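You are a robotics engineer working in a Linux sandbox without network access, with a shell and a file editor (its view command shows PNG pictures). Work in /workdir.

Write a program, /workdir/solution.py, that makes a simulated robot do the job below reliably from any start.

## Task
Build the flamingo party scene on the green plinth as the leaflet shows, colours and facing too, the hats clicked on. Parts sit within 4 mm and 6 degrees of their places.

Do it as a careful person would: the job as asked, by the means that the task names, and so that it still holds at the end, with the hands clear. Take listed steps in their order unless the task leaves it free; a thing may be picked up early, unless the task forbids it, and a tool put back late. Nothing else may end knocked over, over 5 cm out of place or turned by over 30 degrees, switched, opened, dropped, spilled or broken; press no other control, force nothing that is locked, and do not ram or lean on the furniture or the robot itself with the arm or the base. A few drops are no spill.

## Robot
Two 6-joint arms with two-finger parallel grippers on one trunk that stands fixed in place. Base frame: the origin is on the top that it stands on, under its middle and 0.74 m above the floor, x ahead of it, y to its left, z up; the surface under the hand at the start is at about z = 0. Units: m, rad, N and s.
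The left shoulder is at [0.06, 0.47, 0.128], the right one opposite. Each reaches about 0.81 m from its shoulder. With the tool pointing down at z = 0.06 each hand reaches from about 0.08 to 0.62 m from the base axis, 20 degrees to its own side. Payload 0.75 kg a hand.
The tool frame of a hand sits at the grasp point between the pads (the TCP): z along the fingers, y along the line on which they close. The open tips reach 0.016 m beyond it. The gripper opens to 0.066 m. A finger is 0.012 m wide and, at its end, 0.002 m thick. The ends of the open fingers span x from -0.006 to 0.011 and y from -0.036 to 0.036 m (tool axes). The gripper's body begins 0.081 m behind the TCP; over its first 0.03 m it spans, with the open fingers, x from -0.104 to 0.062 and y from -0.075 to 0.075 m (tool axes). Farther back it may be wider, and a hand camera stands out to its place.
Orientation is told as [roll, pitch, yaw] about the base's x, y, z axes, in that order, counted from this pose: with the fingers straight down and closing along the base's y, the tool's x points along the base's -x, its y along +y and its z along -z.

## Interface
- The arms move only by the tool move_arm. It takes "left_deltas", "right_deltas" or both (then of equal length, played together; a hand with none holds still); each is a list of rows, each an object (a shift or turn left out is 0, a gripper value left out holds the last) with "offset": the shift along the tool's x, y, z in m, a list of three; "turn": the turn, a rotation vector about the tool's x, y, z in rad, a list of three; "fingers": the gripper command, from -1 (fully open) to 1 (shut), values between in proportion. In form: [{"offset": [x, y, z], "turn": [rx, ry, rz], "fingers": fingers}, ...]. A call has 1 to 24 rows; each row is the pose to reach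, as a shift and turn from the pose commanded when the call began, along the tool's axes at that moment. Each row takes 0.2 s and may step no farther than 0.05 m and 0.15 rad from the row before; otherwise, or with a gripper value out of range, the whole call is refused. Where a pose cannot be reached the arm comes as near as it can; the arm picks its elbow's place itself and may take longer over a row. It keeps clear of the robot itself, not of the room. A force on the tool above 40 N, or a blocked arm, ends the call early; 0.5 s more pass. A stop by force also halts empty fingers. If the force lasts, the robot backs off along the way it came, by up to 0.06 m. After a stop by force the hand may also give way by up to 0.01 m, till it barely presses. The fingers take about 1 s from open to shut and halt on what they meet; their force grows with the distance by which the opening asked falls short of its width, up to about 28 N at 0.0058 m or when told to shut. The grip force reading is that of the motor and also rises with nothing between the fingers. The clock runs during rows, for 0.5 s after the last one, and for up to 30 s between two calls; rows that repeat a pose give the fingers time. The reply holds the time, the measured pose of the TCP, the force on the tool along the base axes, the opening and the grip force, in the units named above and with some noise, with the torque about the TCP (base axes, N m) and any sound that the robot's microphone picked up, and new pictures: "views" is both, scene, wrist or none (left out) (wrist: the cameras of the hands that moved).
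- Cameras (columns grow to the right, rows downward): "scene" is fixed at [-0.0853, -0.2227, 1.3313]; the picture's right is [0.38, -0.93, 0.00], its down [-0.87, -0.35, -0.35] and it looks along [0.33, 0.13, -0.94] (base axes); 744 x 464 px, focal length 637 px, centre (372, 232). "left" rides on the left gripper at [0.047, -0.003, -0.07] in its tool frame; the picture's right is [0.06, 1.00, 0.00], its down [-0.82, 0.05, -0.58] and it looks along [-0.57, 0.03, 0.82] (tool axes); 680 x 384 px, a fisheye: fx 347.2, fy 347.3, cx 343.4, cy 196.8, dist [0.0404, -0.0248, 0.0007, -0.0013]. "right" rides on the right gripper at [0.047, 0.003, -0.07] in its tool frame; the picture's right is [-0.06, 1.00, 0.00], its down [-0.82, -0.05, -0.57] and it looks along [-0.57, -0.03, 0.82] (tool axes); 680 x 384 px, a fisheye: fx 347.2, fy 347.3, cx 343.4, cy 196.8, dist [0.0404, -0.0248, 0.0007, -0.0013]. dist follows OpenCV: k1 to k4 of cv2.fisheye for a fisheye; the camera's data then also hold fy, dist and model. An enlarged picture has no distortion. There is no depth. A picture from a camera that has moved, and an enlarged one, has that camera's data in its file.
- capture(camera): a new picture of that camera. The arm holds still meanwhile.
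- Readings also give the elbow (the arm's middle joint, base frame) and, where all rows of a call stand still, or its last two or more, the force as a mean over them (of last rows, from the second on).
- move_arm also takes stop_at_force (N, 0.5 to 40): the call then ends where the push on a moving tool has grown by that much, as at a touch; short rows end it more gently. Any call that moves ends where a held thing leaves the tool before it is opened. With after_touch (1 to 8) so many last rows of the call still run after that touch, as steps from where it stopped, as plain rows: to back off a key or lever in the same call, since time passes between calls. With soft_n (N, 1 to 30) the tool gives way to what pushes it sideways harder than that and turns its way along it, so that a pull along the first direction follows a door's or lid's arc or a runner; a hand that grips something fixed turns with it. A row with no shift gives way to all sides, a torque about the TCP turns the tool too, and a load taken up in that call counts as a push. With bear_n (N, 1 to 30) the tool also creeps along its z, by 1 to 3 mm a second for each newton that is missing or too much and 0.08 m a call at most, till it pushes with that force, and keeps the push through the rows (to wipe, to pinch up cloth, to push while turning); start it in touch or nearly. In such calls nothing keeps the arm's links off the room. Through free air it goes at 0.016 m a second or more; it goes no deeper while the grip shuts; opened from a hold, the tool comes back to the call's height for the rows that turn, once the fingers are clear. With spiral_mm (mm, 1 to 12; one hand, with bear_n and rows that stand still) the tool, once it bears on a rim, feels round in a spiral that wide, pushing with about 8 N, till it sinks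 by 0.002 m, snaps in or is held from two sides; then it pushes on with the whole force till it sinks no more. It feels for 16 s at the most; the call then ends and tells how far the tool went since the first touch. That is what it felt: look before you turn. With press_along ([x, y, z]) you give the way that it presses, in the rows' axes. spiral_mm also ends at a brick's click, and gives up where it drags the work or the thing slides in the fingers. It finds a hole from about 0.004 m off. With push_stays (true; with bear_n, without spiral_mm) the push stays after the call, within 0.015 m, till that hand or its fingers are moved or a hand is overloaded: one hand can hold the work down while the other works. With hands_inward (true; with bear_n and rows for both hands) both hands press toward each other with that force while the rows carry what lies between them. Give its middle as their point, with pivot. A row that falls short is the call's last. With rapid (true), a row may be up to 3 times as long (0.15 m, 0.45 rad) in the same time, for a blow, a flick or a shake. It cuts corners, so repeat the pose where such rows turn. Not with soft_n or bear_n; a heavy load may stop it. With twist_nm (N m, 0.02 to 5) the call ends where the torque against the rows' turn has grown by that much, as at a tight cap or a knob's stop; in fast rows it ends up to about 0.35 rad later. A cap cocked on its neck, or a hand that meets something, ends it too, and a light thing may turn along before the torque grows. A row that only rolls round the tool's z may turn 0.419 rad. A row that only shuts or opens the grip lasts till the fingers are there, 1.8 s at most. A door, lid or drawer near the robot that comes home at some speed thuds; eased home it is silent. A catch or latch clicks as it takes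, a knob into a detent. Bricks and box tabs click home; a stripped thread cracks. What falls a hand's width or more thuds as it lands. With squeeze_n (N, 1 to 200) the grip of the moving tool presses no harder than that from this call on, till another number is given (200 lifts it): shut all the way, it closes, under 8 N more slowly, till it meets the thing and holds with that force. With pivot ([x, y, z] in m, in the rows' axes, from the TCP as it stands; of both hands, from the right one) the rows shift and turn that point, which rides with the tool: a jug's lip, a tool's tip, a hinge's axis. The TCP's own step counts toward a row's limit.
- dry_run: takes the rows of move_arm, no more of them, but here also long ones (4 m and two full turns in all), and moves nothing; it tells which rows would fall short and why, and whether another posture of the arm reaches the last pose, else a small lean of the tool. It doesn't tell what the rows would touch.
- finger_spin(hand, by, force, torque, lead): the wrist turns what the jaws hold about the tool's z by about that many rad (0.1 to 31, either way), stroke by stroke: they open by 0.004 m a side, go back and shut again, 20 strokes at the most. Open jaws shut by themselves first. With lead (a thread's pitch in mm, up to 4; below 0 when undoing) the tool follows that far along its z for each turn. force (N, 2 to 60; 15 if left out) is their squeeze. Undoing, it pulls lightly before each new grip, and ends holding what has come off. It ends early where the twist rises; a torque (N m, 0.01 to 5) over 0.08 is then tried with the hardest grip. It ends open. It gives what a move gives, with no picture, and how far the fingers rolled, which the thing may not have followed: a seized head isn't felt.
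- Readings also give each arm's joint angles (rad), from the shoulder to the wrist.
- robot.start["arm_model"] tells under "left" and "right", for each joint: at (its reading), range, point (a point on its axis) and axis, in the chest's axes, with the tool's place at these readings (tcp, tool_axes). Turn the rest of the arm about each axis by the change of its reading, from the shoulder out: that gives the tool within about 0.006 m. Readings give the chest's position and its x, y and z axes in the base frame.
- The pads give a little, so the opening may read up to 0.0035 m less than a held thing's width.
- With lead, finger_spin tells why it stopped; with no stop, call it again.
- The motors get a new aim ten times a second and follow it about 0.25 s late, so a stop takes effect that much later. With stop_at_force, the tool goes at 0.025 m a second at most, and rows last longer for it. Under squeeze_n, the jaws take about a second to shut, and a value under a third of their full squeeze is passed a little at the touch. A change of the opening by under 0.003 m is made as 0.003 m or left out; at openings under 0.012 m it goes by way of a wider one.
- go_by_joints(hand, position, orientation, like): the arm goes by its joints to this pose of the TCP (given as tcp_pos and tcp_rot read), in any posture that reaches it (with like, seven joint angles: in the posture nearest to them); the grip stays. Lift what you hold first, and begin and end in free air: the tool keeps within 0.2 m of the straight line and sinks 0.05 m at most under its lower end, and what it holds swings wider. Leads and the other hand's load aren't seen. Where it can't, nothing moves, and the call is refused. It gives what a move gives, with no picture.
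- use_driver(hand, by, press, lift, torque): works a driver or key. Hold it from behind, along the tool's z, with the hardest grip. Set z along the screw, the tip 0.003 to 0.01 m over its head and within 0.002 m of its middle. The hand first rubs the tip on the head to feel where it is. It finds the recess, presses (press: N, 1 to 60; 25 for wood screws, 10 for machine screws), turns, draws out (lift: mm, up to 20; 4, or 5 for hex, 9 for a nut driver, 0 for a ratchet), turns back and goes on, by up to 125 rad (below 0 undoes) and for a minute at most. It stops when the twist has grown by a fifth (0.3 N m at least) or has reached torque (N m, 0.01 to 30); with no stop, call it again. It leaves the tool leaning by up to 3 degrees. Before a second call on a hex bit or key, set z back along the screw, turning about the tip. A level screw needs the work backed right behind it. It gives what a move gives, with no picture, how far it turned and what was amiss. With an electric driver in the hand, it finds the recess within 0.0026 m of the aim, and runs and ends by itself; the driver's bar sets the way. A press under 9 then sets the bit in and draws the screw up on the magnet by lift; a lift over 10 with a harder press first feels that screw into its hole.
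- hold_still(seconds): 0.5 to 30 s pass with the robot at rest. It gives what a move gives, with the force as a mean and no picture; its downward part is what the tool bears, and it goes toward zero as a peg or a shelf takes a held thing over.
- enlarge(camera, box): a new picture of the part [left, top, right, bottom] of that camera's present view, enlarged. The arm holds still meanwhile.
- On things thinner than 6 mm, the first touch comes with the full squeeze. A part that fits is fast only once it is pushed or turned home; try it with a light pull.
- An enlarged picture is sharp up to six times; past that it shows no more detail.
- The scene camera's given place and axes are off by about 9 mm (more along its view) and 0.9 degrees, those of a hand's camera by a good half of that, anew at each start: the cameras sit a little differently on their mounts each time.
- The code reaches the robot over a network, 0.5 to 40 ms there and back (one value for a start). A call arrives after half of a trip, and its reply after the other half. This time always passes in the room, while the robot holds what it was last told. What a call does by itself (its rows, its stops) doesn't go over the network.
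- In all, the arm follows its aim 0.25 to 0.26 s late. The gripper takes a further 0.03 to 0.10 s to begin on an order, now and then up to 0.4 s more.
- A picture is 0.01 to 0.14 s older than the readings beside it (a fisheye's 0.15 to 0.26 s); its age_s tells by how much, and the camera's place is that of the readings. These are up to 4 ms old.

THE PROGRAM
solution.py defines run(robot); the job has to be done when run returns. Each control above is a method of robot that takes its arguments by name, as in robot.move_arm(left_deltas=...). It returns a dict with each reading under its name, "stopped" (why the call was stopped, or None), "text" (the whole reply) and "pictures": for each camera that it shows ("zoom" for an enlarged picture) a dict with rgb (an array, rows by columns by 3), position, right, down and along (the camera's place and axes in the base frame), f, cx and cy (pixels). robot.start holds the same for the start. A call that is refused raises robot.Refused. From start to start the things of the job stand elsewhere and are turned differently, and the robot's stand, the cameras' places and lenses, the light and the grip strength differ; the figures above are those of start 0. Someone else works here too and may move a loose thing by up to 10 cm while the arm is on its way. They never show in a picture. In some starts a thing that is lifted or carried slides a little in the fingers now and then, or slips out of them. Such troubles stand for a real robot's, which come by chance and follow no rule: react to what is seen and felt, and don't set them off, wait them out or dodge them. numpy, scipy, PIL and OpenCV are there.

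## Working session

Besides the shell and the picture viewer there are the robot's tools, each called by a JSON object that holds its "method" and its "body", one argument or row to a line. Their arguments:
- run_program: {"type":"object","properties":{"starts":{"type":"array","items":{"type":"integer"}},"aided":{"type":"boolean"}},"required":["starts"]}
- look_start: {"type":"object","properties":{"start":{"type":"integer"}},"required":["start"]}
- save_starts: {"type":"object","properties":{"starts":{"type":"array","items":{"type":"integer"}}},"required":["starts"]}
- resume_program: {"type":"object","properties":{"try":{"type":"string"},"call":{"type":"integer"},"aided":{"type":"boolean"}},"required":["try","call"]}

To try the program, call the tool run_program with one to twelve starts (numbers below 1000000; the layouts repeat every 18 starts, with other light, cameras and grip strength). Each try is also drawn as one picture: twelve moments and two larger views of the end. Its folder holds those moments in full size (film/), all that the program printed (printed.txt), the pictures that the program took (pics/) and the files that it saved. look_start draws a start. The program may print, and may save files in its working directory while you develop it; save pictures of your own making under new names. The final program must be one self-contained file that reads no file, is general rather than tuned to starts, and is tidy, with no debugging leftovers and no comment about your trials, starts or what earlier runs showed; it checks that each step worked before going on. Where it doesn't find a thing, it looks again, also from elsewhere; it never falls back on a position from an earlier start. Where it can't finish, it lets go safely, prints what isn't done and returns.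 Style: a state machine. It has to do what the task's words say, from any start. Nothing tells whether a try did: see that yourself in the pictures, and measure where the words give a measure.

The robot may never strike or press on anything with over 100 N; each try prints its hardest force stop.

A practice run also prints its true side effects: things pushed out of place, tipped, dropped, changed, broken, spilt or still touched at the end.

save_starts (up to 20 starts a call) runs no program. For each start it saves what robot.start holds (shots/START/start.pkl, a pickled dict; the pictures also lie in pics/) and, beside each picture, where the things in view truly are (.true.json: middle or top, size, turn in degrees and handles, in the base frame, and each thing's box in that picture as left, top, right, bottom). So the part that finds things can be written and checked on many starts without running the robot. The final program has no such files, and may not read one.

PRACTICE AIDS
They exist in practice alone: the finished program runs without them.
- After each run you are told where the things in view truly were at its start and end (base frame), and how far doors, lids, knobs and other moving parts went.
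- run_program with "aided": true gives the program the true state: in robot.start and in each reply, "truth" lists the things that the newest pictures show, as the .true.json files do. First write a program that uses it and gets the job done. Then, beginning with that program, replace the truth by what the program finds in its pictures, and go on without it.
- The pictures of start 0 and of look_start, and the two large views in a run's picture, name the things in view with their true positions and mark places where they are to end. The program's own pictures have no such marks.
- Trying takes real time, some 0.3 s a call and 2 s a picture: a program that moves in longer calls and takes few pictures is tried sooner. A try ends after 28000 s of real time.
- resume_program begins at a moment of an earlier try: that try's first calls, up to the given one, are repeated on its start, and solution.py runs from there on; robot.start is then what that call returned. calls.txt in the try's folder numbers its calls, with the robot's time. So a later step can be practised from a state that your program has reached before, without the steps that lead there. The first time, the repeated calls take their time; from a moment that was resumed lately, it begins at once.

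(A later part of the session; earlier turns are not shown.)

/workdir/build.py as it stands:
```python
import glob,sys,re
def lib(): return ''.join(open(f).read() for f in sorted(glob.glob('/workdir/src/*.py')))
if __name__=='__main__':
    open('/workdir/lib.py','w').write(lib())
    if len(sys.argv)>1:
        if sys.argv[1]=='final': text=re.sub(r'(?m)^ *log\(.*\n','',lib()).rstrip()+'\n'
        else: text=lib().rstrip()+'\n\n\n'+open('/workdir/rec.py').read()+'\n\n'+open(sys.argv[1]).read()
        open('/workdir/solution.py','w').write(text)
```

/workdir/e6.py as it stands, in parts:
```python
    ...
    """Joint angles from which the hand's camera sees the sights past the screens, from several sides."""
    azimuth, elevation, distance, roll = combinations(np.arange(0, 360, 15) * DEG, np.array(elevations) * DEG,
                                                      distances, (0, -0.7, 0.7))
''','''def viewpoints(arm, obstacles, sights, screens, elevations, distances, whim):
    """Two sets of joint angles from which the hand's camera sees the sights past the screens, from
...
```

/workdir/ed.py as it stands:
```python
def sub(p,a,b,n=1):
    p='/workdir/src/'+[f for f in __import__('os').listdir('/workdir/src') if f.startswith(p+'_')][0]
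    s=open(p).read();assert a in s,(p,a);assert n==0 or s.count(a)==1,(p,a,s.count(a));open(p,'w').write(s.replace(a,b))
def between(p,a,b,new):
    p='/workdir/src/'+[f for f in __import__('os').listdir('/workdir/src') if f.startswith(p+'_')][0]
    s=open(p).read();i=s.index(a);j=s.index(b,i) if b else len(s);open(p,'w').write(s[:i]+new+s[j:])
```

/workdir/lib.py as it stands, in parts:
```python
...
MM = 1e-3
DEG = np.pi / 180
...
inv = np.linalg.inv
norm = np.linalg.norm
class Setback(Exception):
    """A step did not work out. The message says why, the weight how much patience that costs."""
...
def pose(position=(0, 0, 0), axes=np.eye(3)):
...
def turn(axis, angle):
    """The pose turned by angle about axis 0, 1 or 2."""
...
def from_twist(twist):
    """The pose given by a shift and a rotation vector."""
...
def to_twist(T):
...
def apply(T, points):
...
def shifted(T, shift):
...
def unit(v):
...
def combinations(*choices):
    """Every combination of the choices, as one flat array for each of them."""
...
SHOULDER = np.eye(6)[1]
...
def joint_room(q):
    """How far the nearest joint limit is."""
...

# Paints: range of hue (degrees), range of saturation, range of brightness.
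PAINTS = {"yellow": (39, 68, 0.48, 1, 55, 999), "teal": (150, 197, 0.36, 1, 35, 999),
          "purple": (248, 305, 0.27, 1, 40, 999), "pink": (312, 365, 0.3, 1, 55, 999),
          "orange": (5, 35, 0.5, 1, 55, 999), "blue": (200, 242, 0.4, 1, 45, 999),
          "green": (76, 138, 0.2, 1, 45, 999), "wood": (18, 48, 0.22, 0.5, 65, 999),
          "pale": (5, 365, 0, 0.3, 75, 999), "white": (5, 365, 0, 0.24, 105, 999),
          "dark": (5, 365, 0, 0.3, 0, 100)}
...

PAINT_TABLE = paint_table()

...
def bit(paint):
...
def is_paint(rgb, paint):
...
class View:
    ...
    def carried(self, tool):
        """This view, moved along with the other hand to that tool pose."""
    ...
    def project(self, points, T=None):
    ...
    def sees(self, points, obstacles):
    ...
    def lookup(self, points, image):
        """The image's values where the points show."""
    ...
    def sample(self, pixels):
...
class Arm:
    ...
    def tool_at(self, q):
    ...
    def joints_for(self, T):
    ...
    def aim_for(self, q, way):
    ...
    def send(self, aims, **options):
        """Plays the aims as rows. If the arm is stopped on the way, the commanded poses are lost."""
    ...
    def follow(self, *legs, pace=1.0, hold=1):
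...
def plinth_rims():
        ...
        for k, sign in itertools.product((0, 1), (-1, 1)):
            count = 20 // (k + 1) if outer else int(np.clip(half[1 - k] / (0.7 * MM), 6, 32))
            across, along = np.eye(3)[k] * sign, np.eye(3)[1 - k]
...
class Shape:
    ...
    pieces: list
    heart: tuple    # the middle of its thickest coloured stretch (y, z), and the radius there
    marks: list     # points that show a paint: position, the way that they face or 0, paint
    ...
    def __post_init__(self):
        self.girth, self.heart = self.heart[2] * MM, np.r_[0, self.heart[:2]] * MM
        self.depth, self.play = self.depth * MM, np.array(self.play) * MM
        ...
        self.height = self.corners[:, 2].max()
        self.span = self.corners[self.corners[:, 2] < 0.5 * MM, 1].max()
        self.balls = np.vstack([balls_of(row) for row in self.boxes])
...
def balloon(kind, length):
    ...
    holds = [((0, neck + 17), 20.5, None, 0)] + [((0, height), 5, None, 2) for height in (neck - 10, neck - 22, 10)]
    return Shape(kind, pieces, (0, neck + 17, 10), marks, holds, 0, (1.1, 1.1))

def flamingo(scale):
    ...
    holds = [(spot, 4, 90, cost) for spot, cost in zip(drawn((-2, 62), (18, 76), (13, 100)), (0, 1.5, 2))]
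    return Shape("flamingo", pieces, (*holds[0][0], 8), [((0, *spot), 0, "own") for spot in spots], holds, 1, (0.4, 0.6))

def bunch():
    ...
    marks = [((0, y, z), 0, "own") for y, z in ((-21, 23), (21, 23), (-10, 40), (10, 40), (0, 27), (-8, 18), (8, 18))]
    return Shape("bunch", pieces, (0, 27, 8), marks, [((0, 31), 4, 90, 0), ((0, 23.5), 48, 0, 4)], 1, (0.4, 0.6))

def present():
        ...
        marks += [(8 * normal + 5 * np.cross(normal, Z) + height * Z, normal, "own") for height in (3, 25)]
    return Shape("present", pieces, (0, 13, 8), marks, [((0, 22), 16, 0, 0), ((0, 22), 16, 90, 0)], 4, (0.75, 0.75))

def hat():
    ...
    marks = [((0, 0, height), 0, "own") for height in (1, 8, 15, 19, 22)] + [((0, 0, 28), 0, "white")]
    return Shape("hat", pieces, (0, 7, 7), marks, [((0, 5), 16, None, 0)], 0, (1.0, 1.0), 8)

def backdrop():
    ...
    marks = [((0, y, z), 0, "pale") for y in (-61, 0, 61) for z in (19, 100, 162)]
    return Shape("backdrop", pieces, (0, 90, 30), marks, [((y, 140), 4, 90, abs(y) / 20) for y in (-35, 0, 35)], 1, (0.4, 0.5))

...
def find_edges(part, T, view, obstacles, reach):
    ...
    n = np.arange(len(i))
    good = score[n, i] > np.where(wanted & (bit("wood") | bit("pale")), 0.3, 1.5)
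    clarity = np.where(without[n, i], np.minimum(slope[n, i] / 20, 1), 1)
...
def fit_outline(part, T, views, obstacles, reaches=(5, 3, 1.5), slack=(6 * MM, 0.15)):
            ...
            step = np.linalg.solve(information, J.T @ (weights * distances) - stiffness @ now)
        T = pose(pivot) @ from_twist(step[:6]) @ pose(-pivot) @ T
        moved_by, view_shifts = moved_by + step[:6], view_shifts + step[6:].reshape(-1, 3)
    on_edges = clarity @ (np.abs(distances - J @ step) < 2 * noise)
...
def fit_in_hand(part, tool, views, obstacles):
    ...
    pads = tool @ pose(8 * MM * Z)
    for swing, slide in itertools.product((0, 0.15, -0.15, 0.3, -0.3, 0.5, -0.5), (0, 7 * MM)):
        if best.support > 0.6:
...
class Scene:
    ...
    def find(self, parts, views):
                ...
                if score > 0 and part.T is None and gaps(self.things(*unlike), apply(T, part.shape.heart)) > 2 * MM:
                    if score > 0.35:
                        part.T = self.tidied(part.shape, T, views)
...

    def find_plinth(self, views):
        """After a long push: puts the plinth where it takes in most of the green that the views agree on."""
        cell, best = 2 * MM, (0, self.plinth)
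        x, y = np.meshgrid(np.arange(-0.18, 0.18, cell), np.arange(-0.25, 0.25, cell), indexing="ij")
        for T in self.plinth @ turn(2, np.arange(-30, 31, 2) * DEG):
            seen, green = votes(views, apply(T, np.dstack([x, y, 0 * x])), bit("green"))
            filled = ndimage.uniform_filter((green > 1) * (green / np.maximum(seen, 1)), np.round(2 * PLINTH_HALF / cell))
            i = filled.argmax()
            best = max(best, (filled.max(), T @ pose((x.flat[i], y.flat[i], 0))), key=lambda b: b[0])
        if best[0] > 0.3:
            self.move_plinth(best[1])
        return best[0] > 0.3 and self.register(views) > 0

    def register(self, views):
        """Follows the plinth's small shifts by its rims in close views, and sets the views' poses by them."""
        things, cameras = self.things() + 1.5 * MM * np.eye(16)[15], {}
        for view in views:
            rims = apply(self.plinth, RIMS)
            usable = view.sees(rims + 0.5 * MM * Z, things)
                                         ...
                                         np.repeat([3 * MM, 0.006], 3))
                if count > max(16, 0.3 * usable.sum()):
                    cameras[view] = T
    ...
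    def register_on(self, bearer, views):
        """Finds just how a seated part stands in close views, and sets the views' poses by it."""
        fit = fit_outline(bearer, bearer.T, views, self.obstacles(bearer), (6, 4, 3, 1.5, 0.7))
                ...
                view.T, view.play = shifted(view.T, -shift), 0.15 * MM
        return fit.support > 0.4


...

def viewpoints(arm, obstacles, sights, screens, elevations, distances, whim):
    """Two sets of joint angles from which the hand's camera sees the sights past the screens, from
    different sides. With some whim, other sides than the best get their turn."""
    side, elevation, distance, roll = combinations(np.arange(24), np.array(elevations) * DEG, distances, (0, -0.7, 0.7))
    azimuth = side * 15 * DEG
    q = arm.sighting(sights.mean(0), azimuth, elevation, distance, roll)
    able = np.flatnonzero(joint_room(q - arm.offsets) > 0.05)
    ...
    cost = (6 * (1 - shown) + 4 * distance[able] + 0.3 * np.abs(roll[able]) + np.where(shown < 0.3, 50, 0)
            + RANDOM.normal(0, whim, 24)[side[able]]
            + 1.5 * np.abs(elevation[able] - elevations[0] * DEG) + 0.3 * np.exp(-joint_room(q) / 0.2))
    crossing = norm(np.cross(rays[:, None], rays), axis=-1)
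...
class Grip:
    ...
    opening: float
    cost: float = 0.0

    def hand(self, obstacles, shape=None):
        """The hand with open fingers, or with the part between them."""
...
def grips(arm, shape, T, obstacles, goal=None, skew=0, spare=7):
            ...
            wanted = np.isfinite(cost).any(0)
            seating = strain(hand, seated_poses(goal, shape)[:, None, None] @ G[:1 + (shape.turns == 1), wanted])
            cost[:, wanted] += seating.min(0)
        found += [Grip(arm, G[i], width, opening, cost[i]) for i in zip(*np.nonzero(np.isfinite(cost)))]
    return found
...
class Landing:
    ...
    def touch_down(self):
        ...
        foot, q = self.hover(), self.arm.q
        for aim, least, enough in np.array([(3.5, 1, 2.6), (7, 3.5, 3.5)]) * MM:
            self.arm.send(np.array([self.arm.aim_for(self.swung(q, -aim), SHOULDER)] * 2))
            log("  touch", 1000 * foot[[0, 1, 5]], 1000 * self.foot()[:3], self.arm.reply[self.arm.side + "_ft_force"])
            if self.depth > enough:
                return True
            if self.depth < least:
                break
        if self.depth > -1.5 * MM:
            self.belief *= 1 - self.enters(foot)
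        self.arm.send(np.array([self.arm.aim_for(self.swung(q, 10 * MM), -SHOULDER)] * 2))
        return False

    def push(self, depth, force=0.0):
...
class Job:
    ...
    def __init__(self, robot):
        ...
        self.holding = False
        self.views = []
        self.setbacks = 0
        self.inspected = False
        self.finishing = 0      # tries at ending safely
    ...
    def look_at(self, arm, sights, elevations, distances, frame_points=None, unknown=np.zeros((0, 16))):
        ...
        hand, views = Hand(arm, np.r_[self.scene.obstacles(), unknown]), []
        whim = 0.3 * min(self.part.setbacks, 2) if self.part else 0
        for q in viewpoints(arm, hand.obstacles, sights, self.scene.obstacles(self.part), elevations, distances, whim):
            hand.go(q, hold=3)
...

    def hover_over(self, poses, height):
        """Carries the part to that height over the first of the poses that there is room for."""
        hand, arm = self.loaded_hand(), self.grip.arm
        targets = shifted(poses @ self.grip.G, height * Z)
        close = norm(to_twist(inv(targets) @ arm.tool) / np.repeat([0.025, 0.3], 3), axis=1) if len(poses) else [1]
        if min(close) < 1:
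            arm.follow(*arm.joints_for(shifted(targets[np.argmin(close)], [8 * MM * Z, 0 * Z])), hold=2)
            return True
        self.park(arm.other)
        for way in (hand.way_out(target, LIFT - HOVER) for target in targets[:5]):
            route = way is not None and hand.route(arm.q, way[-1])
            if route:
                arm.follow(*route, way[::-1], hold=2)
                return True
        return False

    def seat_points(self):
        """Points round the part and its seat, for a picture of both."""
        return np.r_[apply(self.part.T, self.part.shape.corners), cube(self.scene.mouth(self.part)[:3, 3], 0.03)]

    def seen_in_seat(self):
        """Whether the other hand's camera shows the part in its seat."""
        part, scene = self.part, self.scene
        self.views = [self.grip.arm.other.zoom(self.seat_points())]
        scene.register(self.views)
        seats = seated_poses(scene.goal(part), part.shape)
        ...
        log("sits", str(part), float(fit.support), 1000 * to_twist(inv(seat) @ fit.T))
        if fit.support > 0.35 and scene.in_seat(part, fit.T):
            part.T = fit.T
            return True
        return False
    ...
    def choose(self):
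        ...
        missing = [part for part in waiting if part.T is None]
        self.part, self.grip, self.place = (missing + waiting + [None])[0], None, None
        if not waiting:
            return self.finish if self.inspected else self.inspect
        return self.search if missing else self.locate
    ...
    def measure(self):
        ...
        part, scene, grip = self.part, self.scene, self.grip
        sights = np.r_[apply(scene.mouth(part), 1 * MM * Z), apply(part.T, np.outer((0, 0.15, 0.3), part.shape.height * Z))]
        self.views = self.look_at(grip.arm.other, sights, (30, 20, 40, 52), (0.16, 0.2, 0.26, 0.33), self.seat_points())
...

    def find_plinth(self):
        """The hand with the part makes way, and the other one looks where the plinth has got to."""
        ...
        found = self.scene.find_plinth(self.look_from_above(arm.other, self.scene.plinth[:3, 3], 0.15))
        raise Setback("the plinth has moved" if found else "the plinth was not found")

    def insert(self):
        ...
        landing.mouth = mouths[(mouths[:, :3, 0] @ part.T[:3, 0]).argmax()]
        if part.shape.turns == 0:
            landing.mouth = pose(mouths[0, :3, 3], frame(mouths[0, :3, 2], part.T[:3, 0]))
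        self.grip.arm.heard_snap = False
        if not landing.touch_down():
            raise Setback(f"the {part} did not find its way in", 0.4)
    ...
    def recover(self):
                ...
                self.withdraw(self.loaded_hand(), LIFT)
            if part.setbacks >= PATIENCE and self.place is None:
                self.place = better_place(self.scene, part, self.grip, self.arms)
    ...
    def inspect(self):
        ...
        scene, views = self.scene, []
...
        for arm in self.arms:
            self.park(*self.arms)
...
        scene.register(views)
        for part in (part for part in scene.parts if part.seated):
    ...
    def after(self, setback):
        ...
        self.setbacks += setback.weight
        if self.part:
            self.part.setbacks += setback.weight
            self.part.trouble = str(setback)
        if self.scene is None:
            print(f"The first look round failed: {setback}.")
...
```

```bash
cd /workdir && export OMP_NUM_THREADS=1 OPENBLAS_NUM_THREADS=1 && cat > v.py <<'EOF'
from tools import *
ims=[]
for s,c0,c in ((12,316,325),(12,329,335),(14,542,553),(14,557,562)):
    j0=state(rundir(25,s),c0,'locate');j=state(rundir(25,s),c,'recover' if c!=562 else 'choose');p=j.part;p.T=j0.part.T;S=j.scene
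    ims+=show(j,rims=False)
    others=S.obstacles(p)
    print(s,c,[bool(v.sees(p.heart+.008*unit(v.eye-p.heart),others)[0] if np.ndim(v.sees(p.heart+.008*unit(v.eye-p.heart),others)) else v.sees(p.heart+.008*unit(v.eye-p.heart),others)) for v in j.views],S.try_pose(p,p.T,j.views)[0],likeness(p,p.T,j.views,others),fit_outline(p,p.T,j.views,others,(5,3,2,1.5)).support,j.views[0].arm.gains)
    for v in j.views:
        c=v.sample(v.project(apply(p.T,p.shape.mark_points)));print(cv2.cvtColor(c[None],cv2.COLOR_RGB2HSV)[0].round(2).tolist()[:5])
tile(ims,4,380)
EOF
python3 v.py | sed -E 's/([0-9]\.[0-9]{2})[0-9]+/\1/g'
```

```text
12 325 [True, True] 0.29 0.55 0.75 [0.99 0.97 0.98]
[[51.38, 0.70, 225.0], [60.0, 0.33, 238.0], [59.00, 0.50, 239.0], [56.52, 0.57, 238.0], [39.0, 0.27, 224.0]]
[[53.63, 0.70, 214.0], [59.36, 0.43, 223.0], [60.0, 0.40, 225.0], [54.31, 0.61, 225.0], [43.5, 0.18, 225.0]]
12 335 [True, True] 0.31 0.55 0.81 [0.99 0.97 0.98]
[[52.45, 0.68, 223.0], [60.0, 0.23, 238.0], [58.99, 0.5, 238.0], [56.09, 0.57, 240.0], [39.68, 0.27, 227.0]]
[[59.5, 0.5, 243.0], [59.36, 0.38, 242.0], [60.0, 0.46, 239.0], [51.74, 0.73, 230.0], [47.02, 0.15, 246.0]]
14 553 [True, True] 0.34 0.5 0.55 [1.12 1.15 1.21]
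[[271.26, 0.57, 122.0], [267.41, 0.56, 145.0], [267.82, 0.56, 192.0], [268.20, 0.56, 206.0], [106.0, 0.34, 171.0]]
[[205.71, 0.09, 78.0], [266.25, 0.36, 88.0], [271.52, 0.5, 118.0], [264.32, 0.36, 203.0], [106.31, 0.33, 173.0]]
14 562 [True, True] 0.38 0.67 0.60 [1.12 1.15 1.21]
[[266.0, 0.55, 165.0], [267.88, 0.56, 175.0], [262.95, 0.34, 238.0], [267.0, 0.5, 201.0], [104.76, 0.36, 174.0]]
[[275.45, 0.51, 85.0], [276.0, 0.51, 97.0], [269.20, 0.55, 139.0], [267.54, 0.52, 186.0], [106.23, 0.34, 175.0]]
```

View /workdir/viz/a.png

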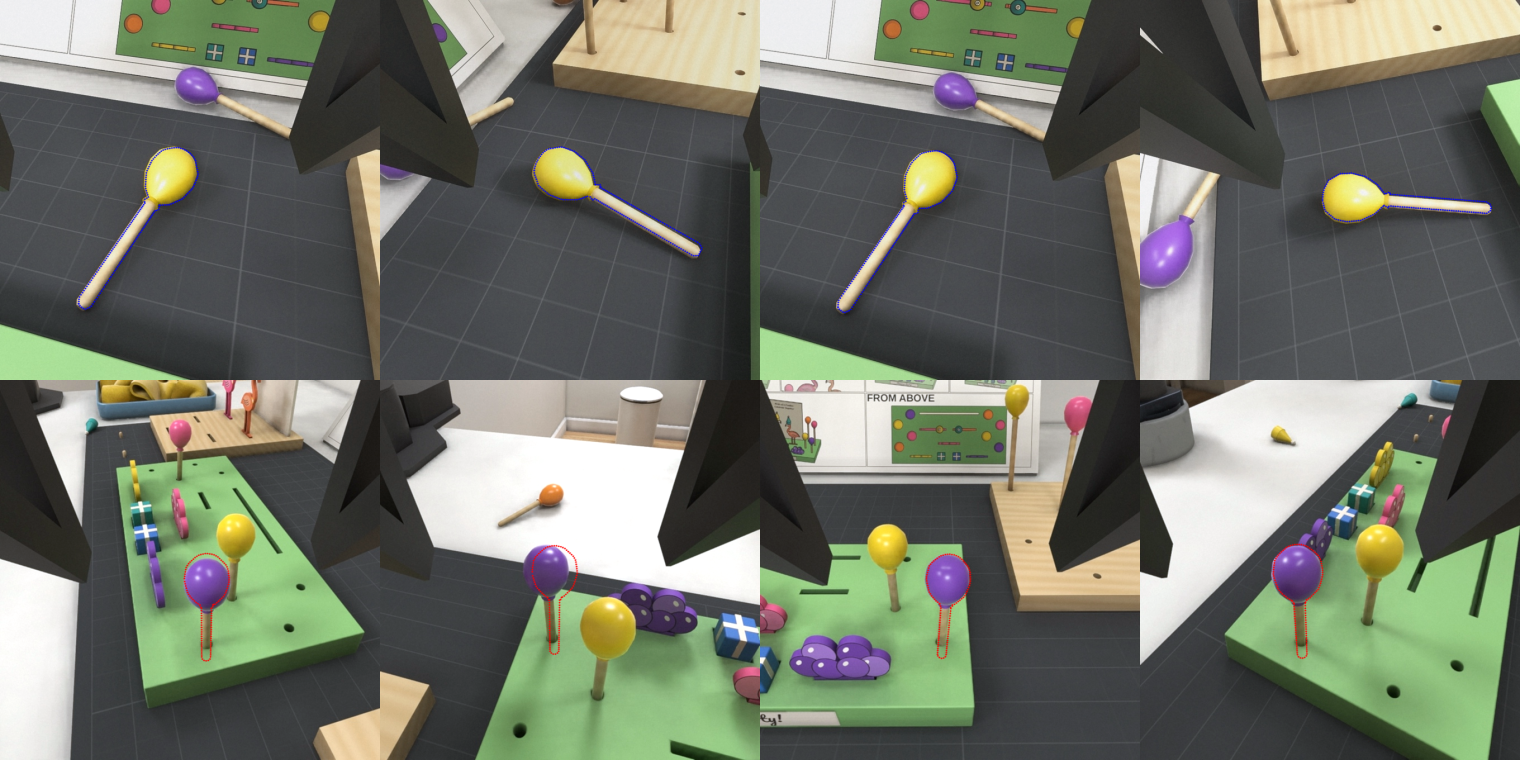

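```bash
cd /workdir && export OMP_NUM_THREADS=1 OPENBLAS_NUM_THREADS=1 && cat > colour_stats.py <<'EOF'
from tools import *
import collections
D=collections.defaultdict(list)
for run in (24,25):
  for d in glob.glob('/workdir/runs/%03d_start*'%run):
    for f in glob.glob(d+'/s*_plan.pkl')+glob.glob(d+'/s*_insert.pkl'):
        j=restore(f,None)[0];p=j.part
        if p.T is None or p.shape.kind=='backdrop': continue
        ob=j.scene.obstacles(p);sh=p.shape
        pts=apply(p.T,sh.mark_points);nr=sh.mark_normals@p.T[:3,:3].T
        for v in j.views[:2]:
            if 'insert' in f: v=v.carried(j.grip.arm.tool)
            fc=np.sum(nr*unit(v.eye-pts),-1);ok=((fc>.35)|(fc==0))&v.sees(pts,ob)
            c=v.lookup(pts,cv2.blur(v.rgb,(3,3)))
            for m,k,x in zip(sh.marks,ok,c):
                if k: D[p.paint(m[2])].append(x)
pickle.dump(dict(D),open('cache/colours.pkl','wb'))
EOF
python3 colour_stats.py; cat > v.py <<'EOF'
from tools import *
D=pickle.load(open('cache/colours.pkl','rb'));ims=[]
for k,c in D.items():
    c=np.array(c);h=cv2.cvtColor(c[None].astype('f4'),cv2.COLOR_RGB2HSV)[0];hit=is_paint(c,k)
    print(k,len(c),'hit %.2f'%hit.mean())
    im=np.full((260,380,3),90,'u1');mid=np.mean(PAINTS[k][:2]) if k!='white' else 60
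    for (a,s,v),x,ok in zip(h,c,hit):
        u=(int(190+((a-mid+180)%360-180)*3),int(250-s*240));cv2.circle(im,u,2,tuple(map(int,x)),-1)
        if not ok: cv2.circle(im,u,0,(255,0,0),-1)
    r=PAINTS[k];cv2.rectangle(im,(int(190+(r[0]-mid)*3),int(250-r[2]*240)),(int(190+(r[1]-mid)*3),int(250-r[3]*240)),(0,0,0));cv2.putText(im,k,(5,15),0,.5,(255,255,255));ims.append(im)
tile(ims,4)
EOF
python3 v.py
```

```text
orange 1465 hit 0.95
wood 3017 hit 0.81
yellow 1554 hit 0.98
pink 1606 hit 0.99
purple 844 hit 0.99
white 467 hit 0.92
teal 801 hit 0.98
blue 275 hit 0.97
```

View /workdir/viz/a.png

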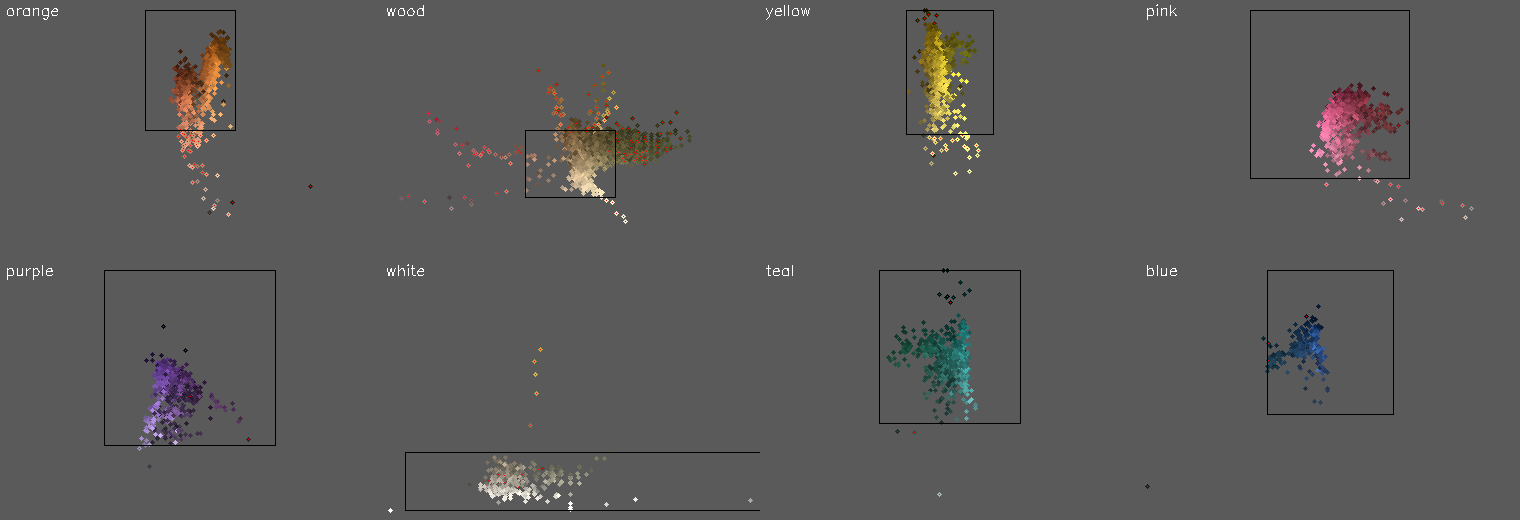

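```bash
cd /workdir && export OMP_NUM_THREADS=1 OPENBLAS_NUM_THREADS=1 && cat > e8.py <<'EOF'
from ed import *
between('c','# Paints: range of hue','PAINT_TABLE = ','''# Each paint's ranges of hue (degrees), saturation and brightness; a second set is for the paint in glare.
PAINTS = {"yellow": [(39, 68, 0.48, 1, 55, 999), (49, 66, 0.3, 1, 205, 999)],
          "teal": [(150, 191, 0.36, 1, 35, 999)],
          "purple": [(248, 305, 0.27, 1, 40, 999)],
          "pink": [(312, 365, 0.3, 1, 55, 999)],
          "orange": [(5, 35, 0.5, 1, 55, 999), (8, 26, 0.4, 1, 150, 999)],
          "blue": [(193, 242, 0.4, 1, 45, 999)],
          "green": [(76, 138, 0.2, 1, 45, 999)],
          "wood": [(18, 48, 0.22, 0.5, 65, 999)],
          "stick": [(18, 68, 0.22, 0.53, 50, 999), (30, 62, 0.13, 0.5, 215, 999)],
          "pale": [(5, 365, 0, 0.3, 75, 999)],
          "white": [(5, 365, 0, 0.24, 105, 999)],
          "dark": [(5, 365, 0, 0.3, 0, 100)]}


def paint_table():
    """For each colour a number with one bit for each of the paints that it may be."""
    colours = np.stack(combinations(*[np.arange(1.5, 256, 4)] * 3), -1).astype("f4")
    hsv = cv2.cvtColor(colours[:, None], cv2.COLOR_RGB2HSV)
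    hsv[hsv[..., 0] < 5, 0] += 360
    bits = np.zeros(len(hsv), "u2")
    for i, ranges in enumerate(map(np.array, PAINTS.values())):
        bits[((hsv >= ranges[:, ::2]) & (hsv <= ranges[:, 1::2])).all(2).any(1)] |= 1 << i
    return bits.reshape(64, 64, 64)


''')
sub('f','"wood"','"stick"',0)
sub('g','bit("wood")','bit("stick")')
sub('e','count = 20 // (k + 1) if outer else int(np.clip(half[1 - k] / (0.7 * MM), 6, 32))','count = int(half[1 - k] / (2.5 * MM) if outer else np.clip(half[1 - k] / (0.7 * MM), 6, 32))')
sub('f','''    heart: tuple    # the middle of its thickest coloured stretch (y, z), and the radius there''','''    heart: tuple    # the middle of its thickest coloured stretch (y, z)''')
sub('f','self.girth, self.heart = self.heart[2] * MM, np.r_[0, self.heart[:2]] * MM','self.heart = np.r_[0, self.heart] * MM')
sub('f','(0, neck + 17, 10), marks','(0, neck + 17), marks');sub('f','(*holds[0][0], 8)','holds[0][0]');sub('f','(0, 27, 8)','(0, 27)');sub('f','(0, 13, 8)','(0, 13)');sub('f','(0, 7, 7)','(0, 7)');sub('f','(0, 90, 30)','(0, 90)')
# round parts keep their turn in a fit
sub('g','''        T = pose(pivot) @ from_twist(step[:6]) @ pose(-pivot) @ T
''','''        if part.shape.turns == 0:
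            step[3:6] -= T[:3, 2] * (T[:3, 2] @ step[3:6])
        T = pose(pivot) @ from_twist(step[:6]) @ pose(-pivot) @ T
''')
sub('g','''    for swing, slide in itertools.product((0, 0.15, -0.15, 0.3, -0.3, 0.5, -0.5), (0, 7 * MM)):''','''    for swing, slide in itertools.product((0, 0.15, -0.15, 0.3, -0.3, 0.5, -0.5), (0, 7 * MM, 14 * MM, 22 * MM)):''')
sub('h','''                    if score > 0.35:''','''                    if score > (0.22 if part in before and norm((T - before[part])[:3, 3]) < 6 * MM else 0.35):''')
between('h','    def find_plinth(self, views):','    def register(self, views):','''    def find_plinth(self, views):
        """Finds the plinth by its rims where it was; else where it takes in most of the green in the views."""
        if self.register(views) == len(views):
            return True
        cell, before, best = 2 * MM, self.plinth, (0, self.plinth)
        x, y = np.meshgrid(np.arange(-0.18, 0.18, cell), np.arange(-0.25, 0.25, cell), indexing="ij")
        for T in self.plinth @ turn(2, np.arange(-30, 31, 2) * DEG):
            seen, green = votes(views, apply(T, np.dstack([x, y, 0 * x])), bit("green"))
            filled = ndimage.uniform_filter((green > 1) * (green / np.maximum(seen, 1)), np.round(2 * PLINTH_HALF / cell))
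            i = filled.argmax()
            best = max(best, (filled.max(), T @ pose((x.flat[i], y.flat[i], 0))), key=lambda b: b[0])
        self.move_plinth(best[1])
        found = self.register(views, 0.55) == len(views)
        if not found:
            self.move_plinth(before)
        return found

''')
sub('h','def register(self, views):','def register(self, views, share=0.3):')
sub('h','''        """Follows the plinth's small shifts by its rims in close views, and sets the views' poses by them."""''','''        """Follows the plinth's small shifts by its rims, and sets the views' poses by them.
        Tells in how many of the views that share of the rims was found."""''')
sub('h','0.3 * usable.sum()','share * usable.sum()')
# planning
sub('i','''def viewpoints(arm, obstacles, sights, screens, elevations, distances, whim):
    """Two sets of joint angles from which the hand's camera sees the sights past the screens, from
    different sides. With some whim, other sides than the best get their turn."""''','''def viewpoints(arm, obstacles, sights, screens, elevations, distances, shunned):
    """Two sets of joint angles from which the hand's camera sees the sights past the screens, from
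    different sides and, if it can, away from the shunned places."""''')
sub('i','''            + RANDOM.normal(0, whim, 24)[side[able]]
''','''            + 1.5 * np.exp(-(norm(eyes - np.reshape(shunned, (-1, 3)), axis=-1) / 0.05) ** 2).sum(1)
''')
sub('i','''    side, elevation, distance, roll = combinations(np.arange(24), np.array(elevations) * DEG, distances, (0, -0.7, 0.7))
    azimuth = side * 15 * DEG
''','''    azimuth, elevation, distance, roll = combinations(np.arange(0, 360, 15) * DEG, np.array(elevations) * DEG,
                                                      distances, (0, -0.7, 0.7))
''')
sub('i','''            seating = strain(hand, seated_poses(goal, shape)[:, None, None] @ G[:1 + (shape.turns == 1), wanted])
            cost[:, wanted] += seating.min(0)
''','''            seating = seated_poses(goal, shape)[:, None, None] @ G[:1 + (shape.turns == 1), wanted]
            stretched = joint_room(arm.joints_for(shifted(seating, shape.height * Z))) < 0
            cost[:, wanted] += np.min(strain(hand, seating) + stretched, 0)
''')
sub('i','''    cost: float = 0.0
''','''    cost: float = 0.0
    setbacks: float = 0.0
''')
# landing
between('j','        for aim, least, enough in','        self.arm.send(np.array([self.arm.aim_for(self.swung(q, 10','''        for aim, least, enough in np.array([(3.5, 1, 2.6), (7, 3.5, 3.5)]) * MM:
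            self.arm.send(np.array([self.arm.aim_for(self.swung(q, -aim), SHOULDER)] * 2))
            log("  touch", 1000 * foot[[0, 1, 5]], 1000 * self.foot()[:3], self.arm.reply[self.arm.side + "_ft_force"])
            if self.depth > enough:
                return True
            if self.depth < least:
                break
        if self.shape.chamfered and self.push(4.5 * MM, 3):
            return True
        if self.depth > -1.5 * MM:
            self.belief *= 1 - 0.85 * self.enters(foot)
''')
sub('f','''        self.span = ''','''        self.chamfered = self.turns == 0 and self.depth > 10 * MM
        self.span = ''')
# job
sub('k','''        whim = 0.3 * min(self.part.setbacks, 2) if self.part else 0
        for q in viewpoints(arm, hand.obstacles, sights, self.scene.obstacles(self.part), elevations, distances, whim):''','''        screens = self.scene.obstacles(self.part) if self.part else self.scene.furniture
        for q in viewpoints(arm, hand.obstacles, sights, screens, elevations, distances, self.shunned[-4:]):''')
sub('k','''        self.views = []
        self.setbacks = 0''','''        self.views = []
        self.shunned = []       # the camera's places before setbacks
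        self.setbacks = 0''')
between('k','    def hover_over(self, poses, height):','    def seen_in_seat(self):','''    def hover_over(self, poses, height):
        """Carries the part to that height over the easiest of the poses that there is room for."""
        hand, grip, arm = self.loaded_hand(), self.grip, self.grip.arm
        targets = shifted(poses @ grip.G, height * Z)
        apart = norm(to_twist(inv(targets) @ arm.tool) / np.repeat([0.03, 0.3], 3), axis=1)
        if apart.min() < 1 and len(grip.easiest(poses[[apart.argmin()]], hand.obstacles)):
            arm.follow(*arm.joints_for(shifted(targets[apart.argmin()], [8 * MM * Z, 0 * Z])), hold=2)
            return True
        self.park(arm.other)
        if hand.room(arm.q)[0] < FREE / 2:
            self.withdraw(hand, LIFT - HOVER)
        for T in grip.easiest(poses, hand.obstacles)[:5]:
            way = hand.way_out(shifted(T @ grip.G, height * Z), LIFT - HOVER)
            route = way is not None and hand.route(arm.q, way[-1])
            if route:
                arm.follow(*route, way[::-1], hold=2)
                return True
        return False

    def seat_points(self):
        """Points round the part and its seat, for a picture of both."""
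        return np.r_[apply(self.part.T, self.part.shape.corners.clip(None, 0.12)),
                     cube(self.scene.mouth(self.part)[:3, 3], 0.035)]

''')
sub('k','''        if fit.support > 0.35 and scene.in_seat(part, fit.T):
            part.T = fit.T
''','''        sight = unit(seat[:3, 3] - self.views[0].eye)
        T = shifted(fit.T, sight * (sight @ (seat - fit.T)[:3, 3]))     # one view tells little about the distance
        if fit.support > 0.3 and scene.in_seat(part, T):
            part.T = T
''')
sub('k','''        self.part, self.grip, self.place = (missing + waiting + [None])[0], None, None
''','''        self.part, self.grip, self.place = (missing + waiting + [None])[0], None, None
        self.views = []
''')
sub('k','''        part, scene = self.part, self.scene
        seats = self.grip.easiest(seated_poses(scene.goal(part), part.shape), scene.obstacles(part))
        if not self.hover_over(seats, part.shape.depth + HOVER):''','''        part, scene = self.part, self.scene
        if not self.hover_over(seated_poses(scene.goal(part), part.shape), part.shape.depth + HOVER):''')
between('k','        sights = np.r_[apply(scene.mouth(part), 1 * MM * Z)','    def find_plinth(self):','''        ends, body = np.outer((-1, 1), part.shape.span * Y), np.outer((0.15, 0.3), part.shape.height * Z)
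        sights = np.r_[apply(scene.mouth(part), ends + 1 * MM * Z), apply(part.T, np.r_[ends, body])]
        self.views = self.look_at(grip.arm.other, sights, (30, 20, 40, 52), (0.16, 0.2, 0.26, 0.33), self.seat_points())
        self.check_hold()
        unsure = 2 - (scene.register_on(part.bearer, self.views) if part.bearer else scene.register(self.views))
        views = [view.carried(grip.arm.tool) for view in self.views]
        fit = fit_in_hand(part, grip.arm.tool, views, scene.obstacles(part))
        change = to_twist(inv(part.T) @ fit.T)
        log("in hand", 1000 * change, float(fit.support), unsure, "plinth", 1000 * scene.plinth[:2, 3], 1000 * scene.plinth[1, 0])
        if fit.support < 0.35:
            raise Setback(f"the {part} could not be made out in the hand", 0.7)
        part.T, grip.G = fit.T, inv(fit.T) @ grip.arm.tool
        if norm(change[3:5]) > 0.07 or norm(change[:3]) > 7 * MM:
            raise Setback(f"the {part} has moved in the fingers", 0.25)
        if unsure == 2 and grip.setbacks > 0.4:
            return self.find_plinth
        if unsure == 2 or unsure and grip.setbacks < 0.9:
            raise Setback(f"the seat of the {part} was not seen from two sides", 0.5)
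        return self.insert

''')
sub('h','''        """Finds just how a seated part stands in close views, and sets the views' poses by it."""''','''        """The same on a seated part: finds just how it stands, and sets the views' poses by it."""''')
sub('h','        return fit.support > 0.4\n','        return len(views) * (fit.support > 0.4)\n')
sub('k','raise Setback("the plinth has moved" if found else "the plinth was not found")','raise Setback("the plinth had to be looked for" if found else "the plinth was not found")')
sub('k','''            if part.setbacks >= PATIENCE and self.place is None:''','''            take_anew = self.grip.setbacks > 2.5 and part.shape.turns != 1
            if self.place is None and (take_anew or part.setbacks >= PATIENCE):''')
sub('k','''        if self.part:
            self.part.setbacks += setback.weight
            self.part.trouble = str(setback)
''','''        self.shunned += [view.eye for view in self.views[:2]]
        if self.part:
            self.part.setbacks += setback.weight
            self.part.trouble = str(setback)
        if self.grip:
            self.grip.setbacks += setback.weight
''')
EOF
python3 e8.py && python3 build.py && python3 lint.py && python3 loc_test.py 25 8 12 14 17
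```

```text
unused globals ['run']
unused attrs ['doubt']
unknown attrs ['Refused', 'cache', 'capture', 'enlarge', 'start', 'x']
long lines [852, 890, 1209, 1330, 1443]
8 696paBA s0.76 d0.0
12 316yeSH s0.85 d1.4* | 329yeSH s0.88 d1.0* | 339yeSH s0.54 d0.6* | 597teHA s0.58 d0.0 | 762paBA s0.74 d1.1
14 542puSH s0.64 d3.6* | 813paBA s0.75 d0.3
17 070tePR s0.29 d1.9* | 663paBA s0.77 d0.0
```

```bash
cd /workdir && export OMP_NUM_THREADS=1 OPENBLAS_NUM_THREADS=1 && cat > e9.py <<'EOF'
from ed import *
sub('k','''        screens = self.scene.obstacles(self.part) if self.part else self.scene.furniture
''','''        screens = self.scene.obstacles(self.part)
''')
sub('k','''            hearts = np.array([scene.plinth[:3, 3]] + [part.heart for part in scene.parts if part.seated])
            views += self.look_at(arm, hearts, (40, 30, 55), (0.28, 0.34), np.r_[hearts, apply(scene.plinth, RIMS)])
''','''            views += self.look_at(arm, tops, (35, 25, 50), (0.26, 0.32), np.r_[tops, apply(scene.plinth, RIMS)])
''')
sub('k','''        self.inspected = True
''','''        tops = np.vstack([apply(scene.goal(part), (part.shape.height + 3 * MM) * Z)
                          for part in scene.parts if part.bearer is None])
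        self.inspected = True
''')
EOF
python3 e9.py; cat > lean.py <<'EOF'
from tools import *
run=int(sys.argv[1])
for s in map(int,sys.argv[2:]):
    d=rundir(run,s);T={}
    for l in open(d+'/dev.txt'):
        if l.startswith('=='): w=l.split();T[int(w[1])]=int(w[-2][2:])
    R={}
    for f in sorted(glob.glob(d+'/s*_insert.pkl')):
        c=int(os.path.basename(f)[1:5]);j=restore(f,None)[0];S=j.scene
        for p in S.parts:
            if p.seated and p.shape.kind=='tall balloon':
                ob=S.obstacles(p);g=S.goal(p)
                if all(v.sees(apply(g,[[0,0,.03],[0,0,.06],[0,0,.08]]),ob).all() for v in j.views):
                    fit=fit_outline(p,p.T,j.views,ob,(5,3,1.5,.7),(3*MM,.08))
                    if fit.support>.5:
                        m=1000*apply(inv(g)@fit.T,[[0,0,0],[0,0,.0565]])[:,:2];R.setdefault(p.colour,[]).append('t%d foot%s mid%s=%.1f'%(T[c],m[0].round(1),m[1].round(1),norm(m[1])))
    for k,v in R.items(): print(s,k,' | '.join(v),flush=True)
EOF
python3 lean.py 25 8 9 10 11 12 13 14 15 16 17
```

```text
8 purple t1140 foot[0.4 0.3] mid[-2.4 -2.4]=3.4 | t1157 foot[0.4 0.3] mid[-2.3 -2.3]=3.3
9 purple t1311 foot[ 0.4 -0.1] mid[-2.3 -1.1]=2.6
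9 orange t1430 foot[-0.3  0.5] mid[3.2 1.2]=3.4
10 purple t1172 foot[-0.1  0.1] mid[-0.9 -1.3]=1.6 | t1312 foot[-0.1 -0.3] mid[-1.  -1.5]=1.8
10 orange t1426 foot[ 0.3 -0.6] mid[1.3 2.4]=2.7
10 yellow t1478 foot[1.8 5.6] mid[0.1 0.6]=0.6
11 orange t1205 foot[-0.1  0.8] mid[-0.8 -2.7]=2.8
12 purple t1280 foot[-0.1  0.2] mid[ 2.4 -1.9]=3.1 | t1520 foot[-0.3  0.1] mid[ 1.9 -0.6]=2.0
12 orange t1401 foot[-0.1 -0.2] mid[0.4 3.3]=3.3
12 yellow t1472 foot[-0.3 -1.7] mid[ 3.5 -1.5]=3.8
13 purple t1138 foot[-0.2  0.3] mid[ 2.4 -0.5]=2.4
13 orange t1238 foot[-0.2 -0.2] mid[-0.3  2.9]=2.9
13 yellow t1294 foot[0.6 1.3] mid[-1.2  3.8]=4.0
14 purple t1323 foot[-0.1 -0.2] mid[ 2.5 -0.3]=2.6
14 orange t1442 foot[-0.  -0.1] mid[-1.1 -0.5]=1.1
15 yellow t1347 foot[ 0.1 -2.2] mid[-0.2  2.4]=2.4
17 purple t1107 foot[0.2 0.2] mid[0.1 0.3]=0.3
17 orange t1214 foot[ 0.5 -0.2] mid[-3.1 -1.2]=3.3
```

```bash
cd /workdir && export OMP_NUM_THREADS=1 OPENBLAS_NUM_THREADS=1
cat > v.py <<'EOF'
from tools import *
for i in (0,5,13):
    A,V,truth=survey(i);t=time.time();P=calibrate(list(A.values()),V);old=pickle.load(open('cache/cal%d.pkl'%i,'rb'))
    print(i,'%.0fs'%(time.time()-t),1000*P[:2,3],1000*old[0][:2,3],[1000*(A[n].offsets-old[1][n][0]) for n in A])
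j=state(rundir(25,8),786,'inspect');j.shunned=[]
for a in j.arms: a.reading=rest_joints(a)-a.offsets
S=j.scene;tops=np.vstack([apply(S.goal(p),(p.shape.height+3*MM)*Z) for p in S.parts if p.bearer is None])
for a in j.arms:
    t=time.time();Q=viewpoints(a,S.obstacles(),tops,S.obstacles(),(35,25,50),(.26,.32),[]);print([(a.tool_at(q)@a.mount)[:3,3] for q in Q],time.time()-t)
j=state(rundir(25,14),820,'plan');g=direct_grip(j.scene,j.part,j.arms,j.scene.obstacles(j.part));print(g.G,g.cost)
EOF
python3 v.py && python3 build.py exp/full.py && cp -r src bak/026
```

```text
0 4s [309.86 -45.49] [309.9  -45.47] [array([ 0.07, -0.91,  0.3 , -0.06,  0.11, -0.63]), array([-0.02, -0.4 ,  0.2 , -0.23,  0.15,  1.5 ])]
5 4s [309.39 -44.3 ] [309.56 -44.24] [array([-0.37, -0.3 , -0.05,  0.02,  0.16, -2.28]), array([ 0.18, -0.  ,  0.95,  0.09, -0.46,  0.13])]
13 4s [263.76 -44.68] [264.03 -44.72] [array([-0.12, -1.56,  0.43, -0.12,  0.47, -1.79]), array([ 0.62, -0.66,  0.1 , -0.29,  0.48,  0.34])]
[array([0.2 , 0.14, 0.25]), array([ 0.15, -0.  ,  0.3 ])] 0.05596470832824707
[array([ 0.2 , -0.23,  0.25]), array([ 0.1 , -0.1 ,  0.25])] 0.05356335639953613
[[ 0.    1.   -0.    0.  ]
 [ 0.77 -0.   -0.64  0.  ]
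 [-0.64  0.   -0.77  0.14]
 [ 0.    0.    0.    1.  ]] 1.7824089080408343
```

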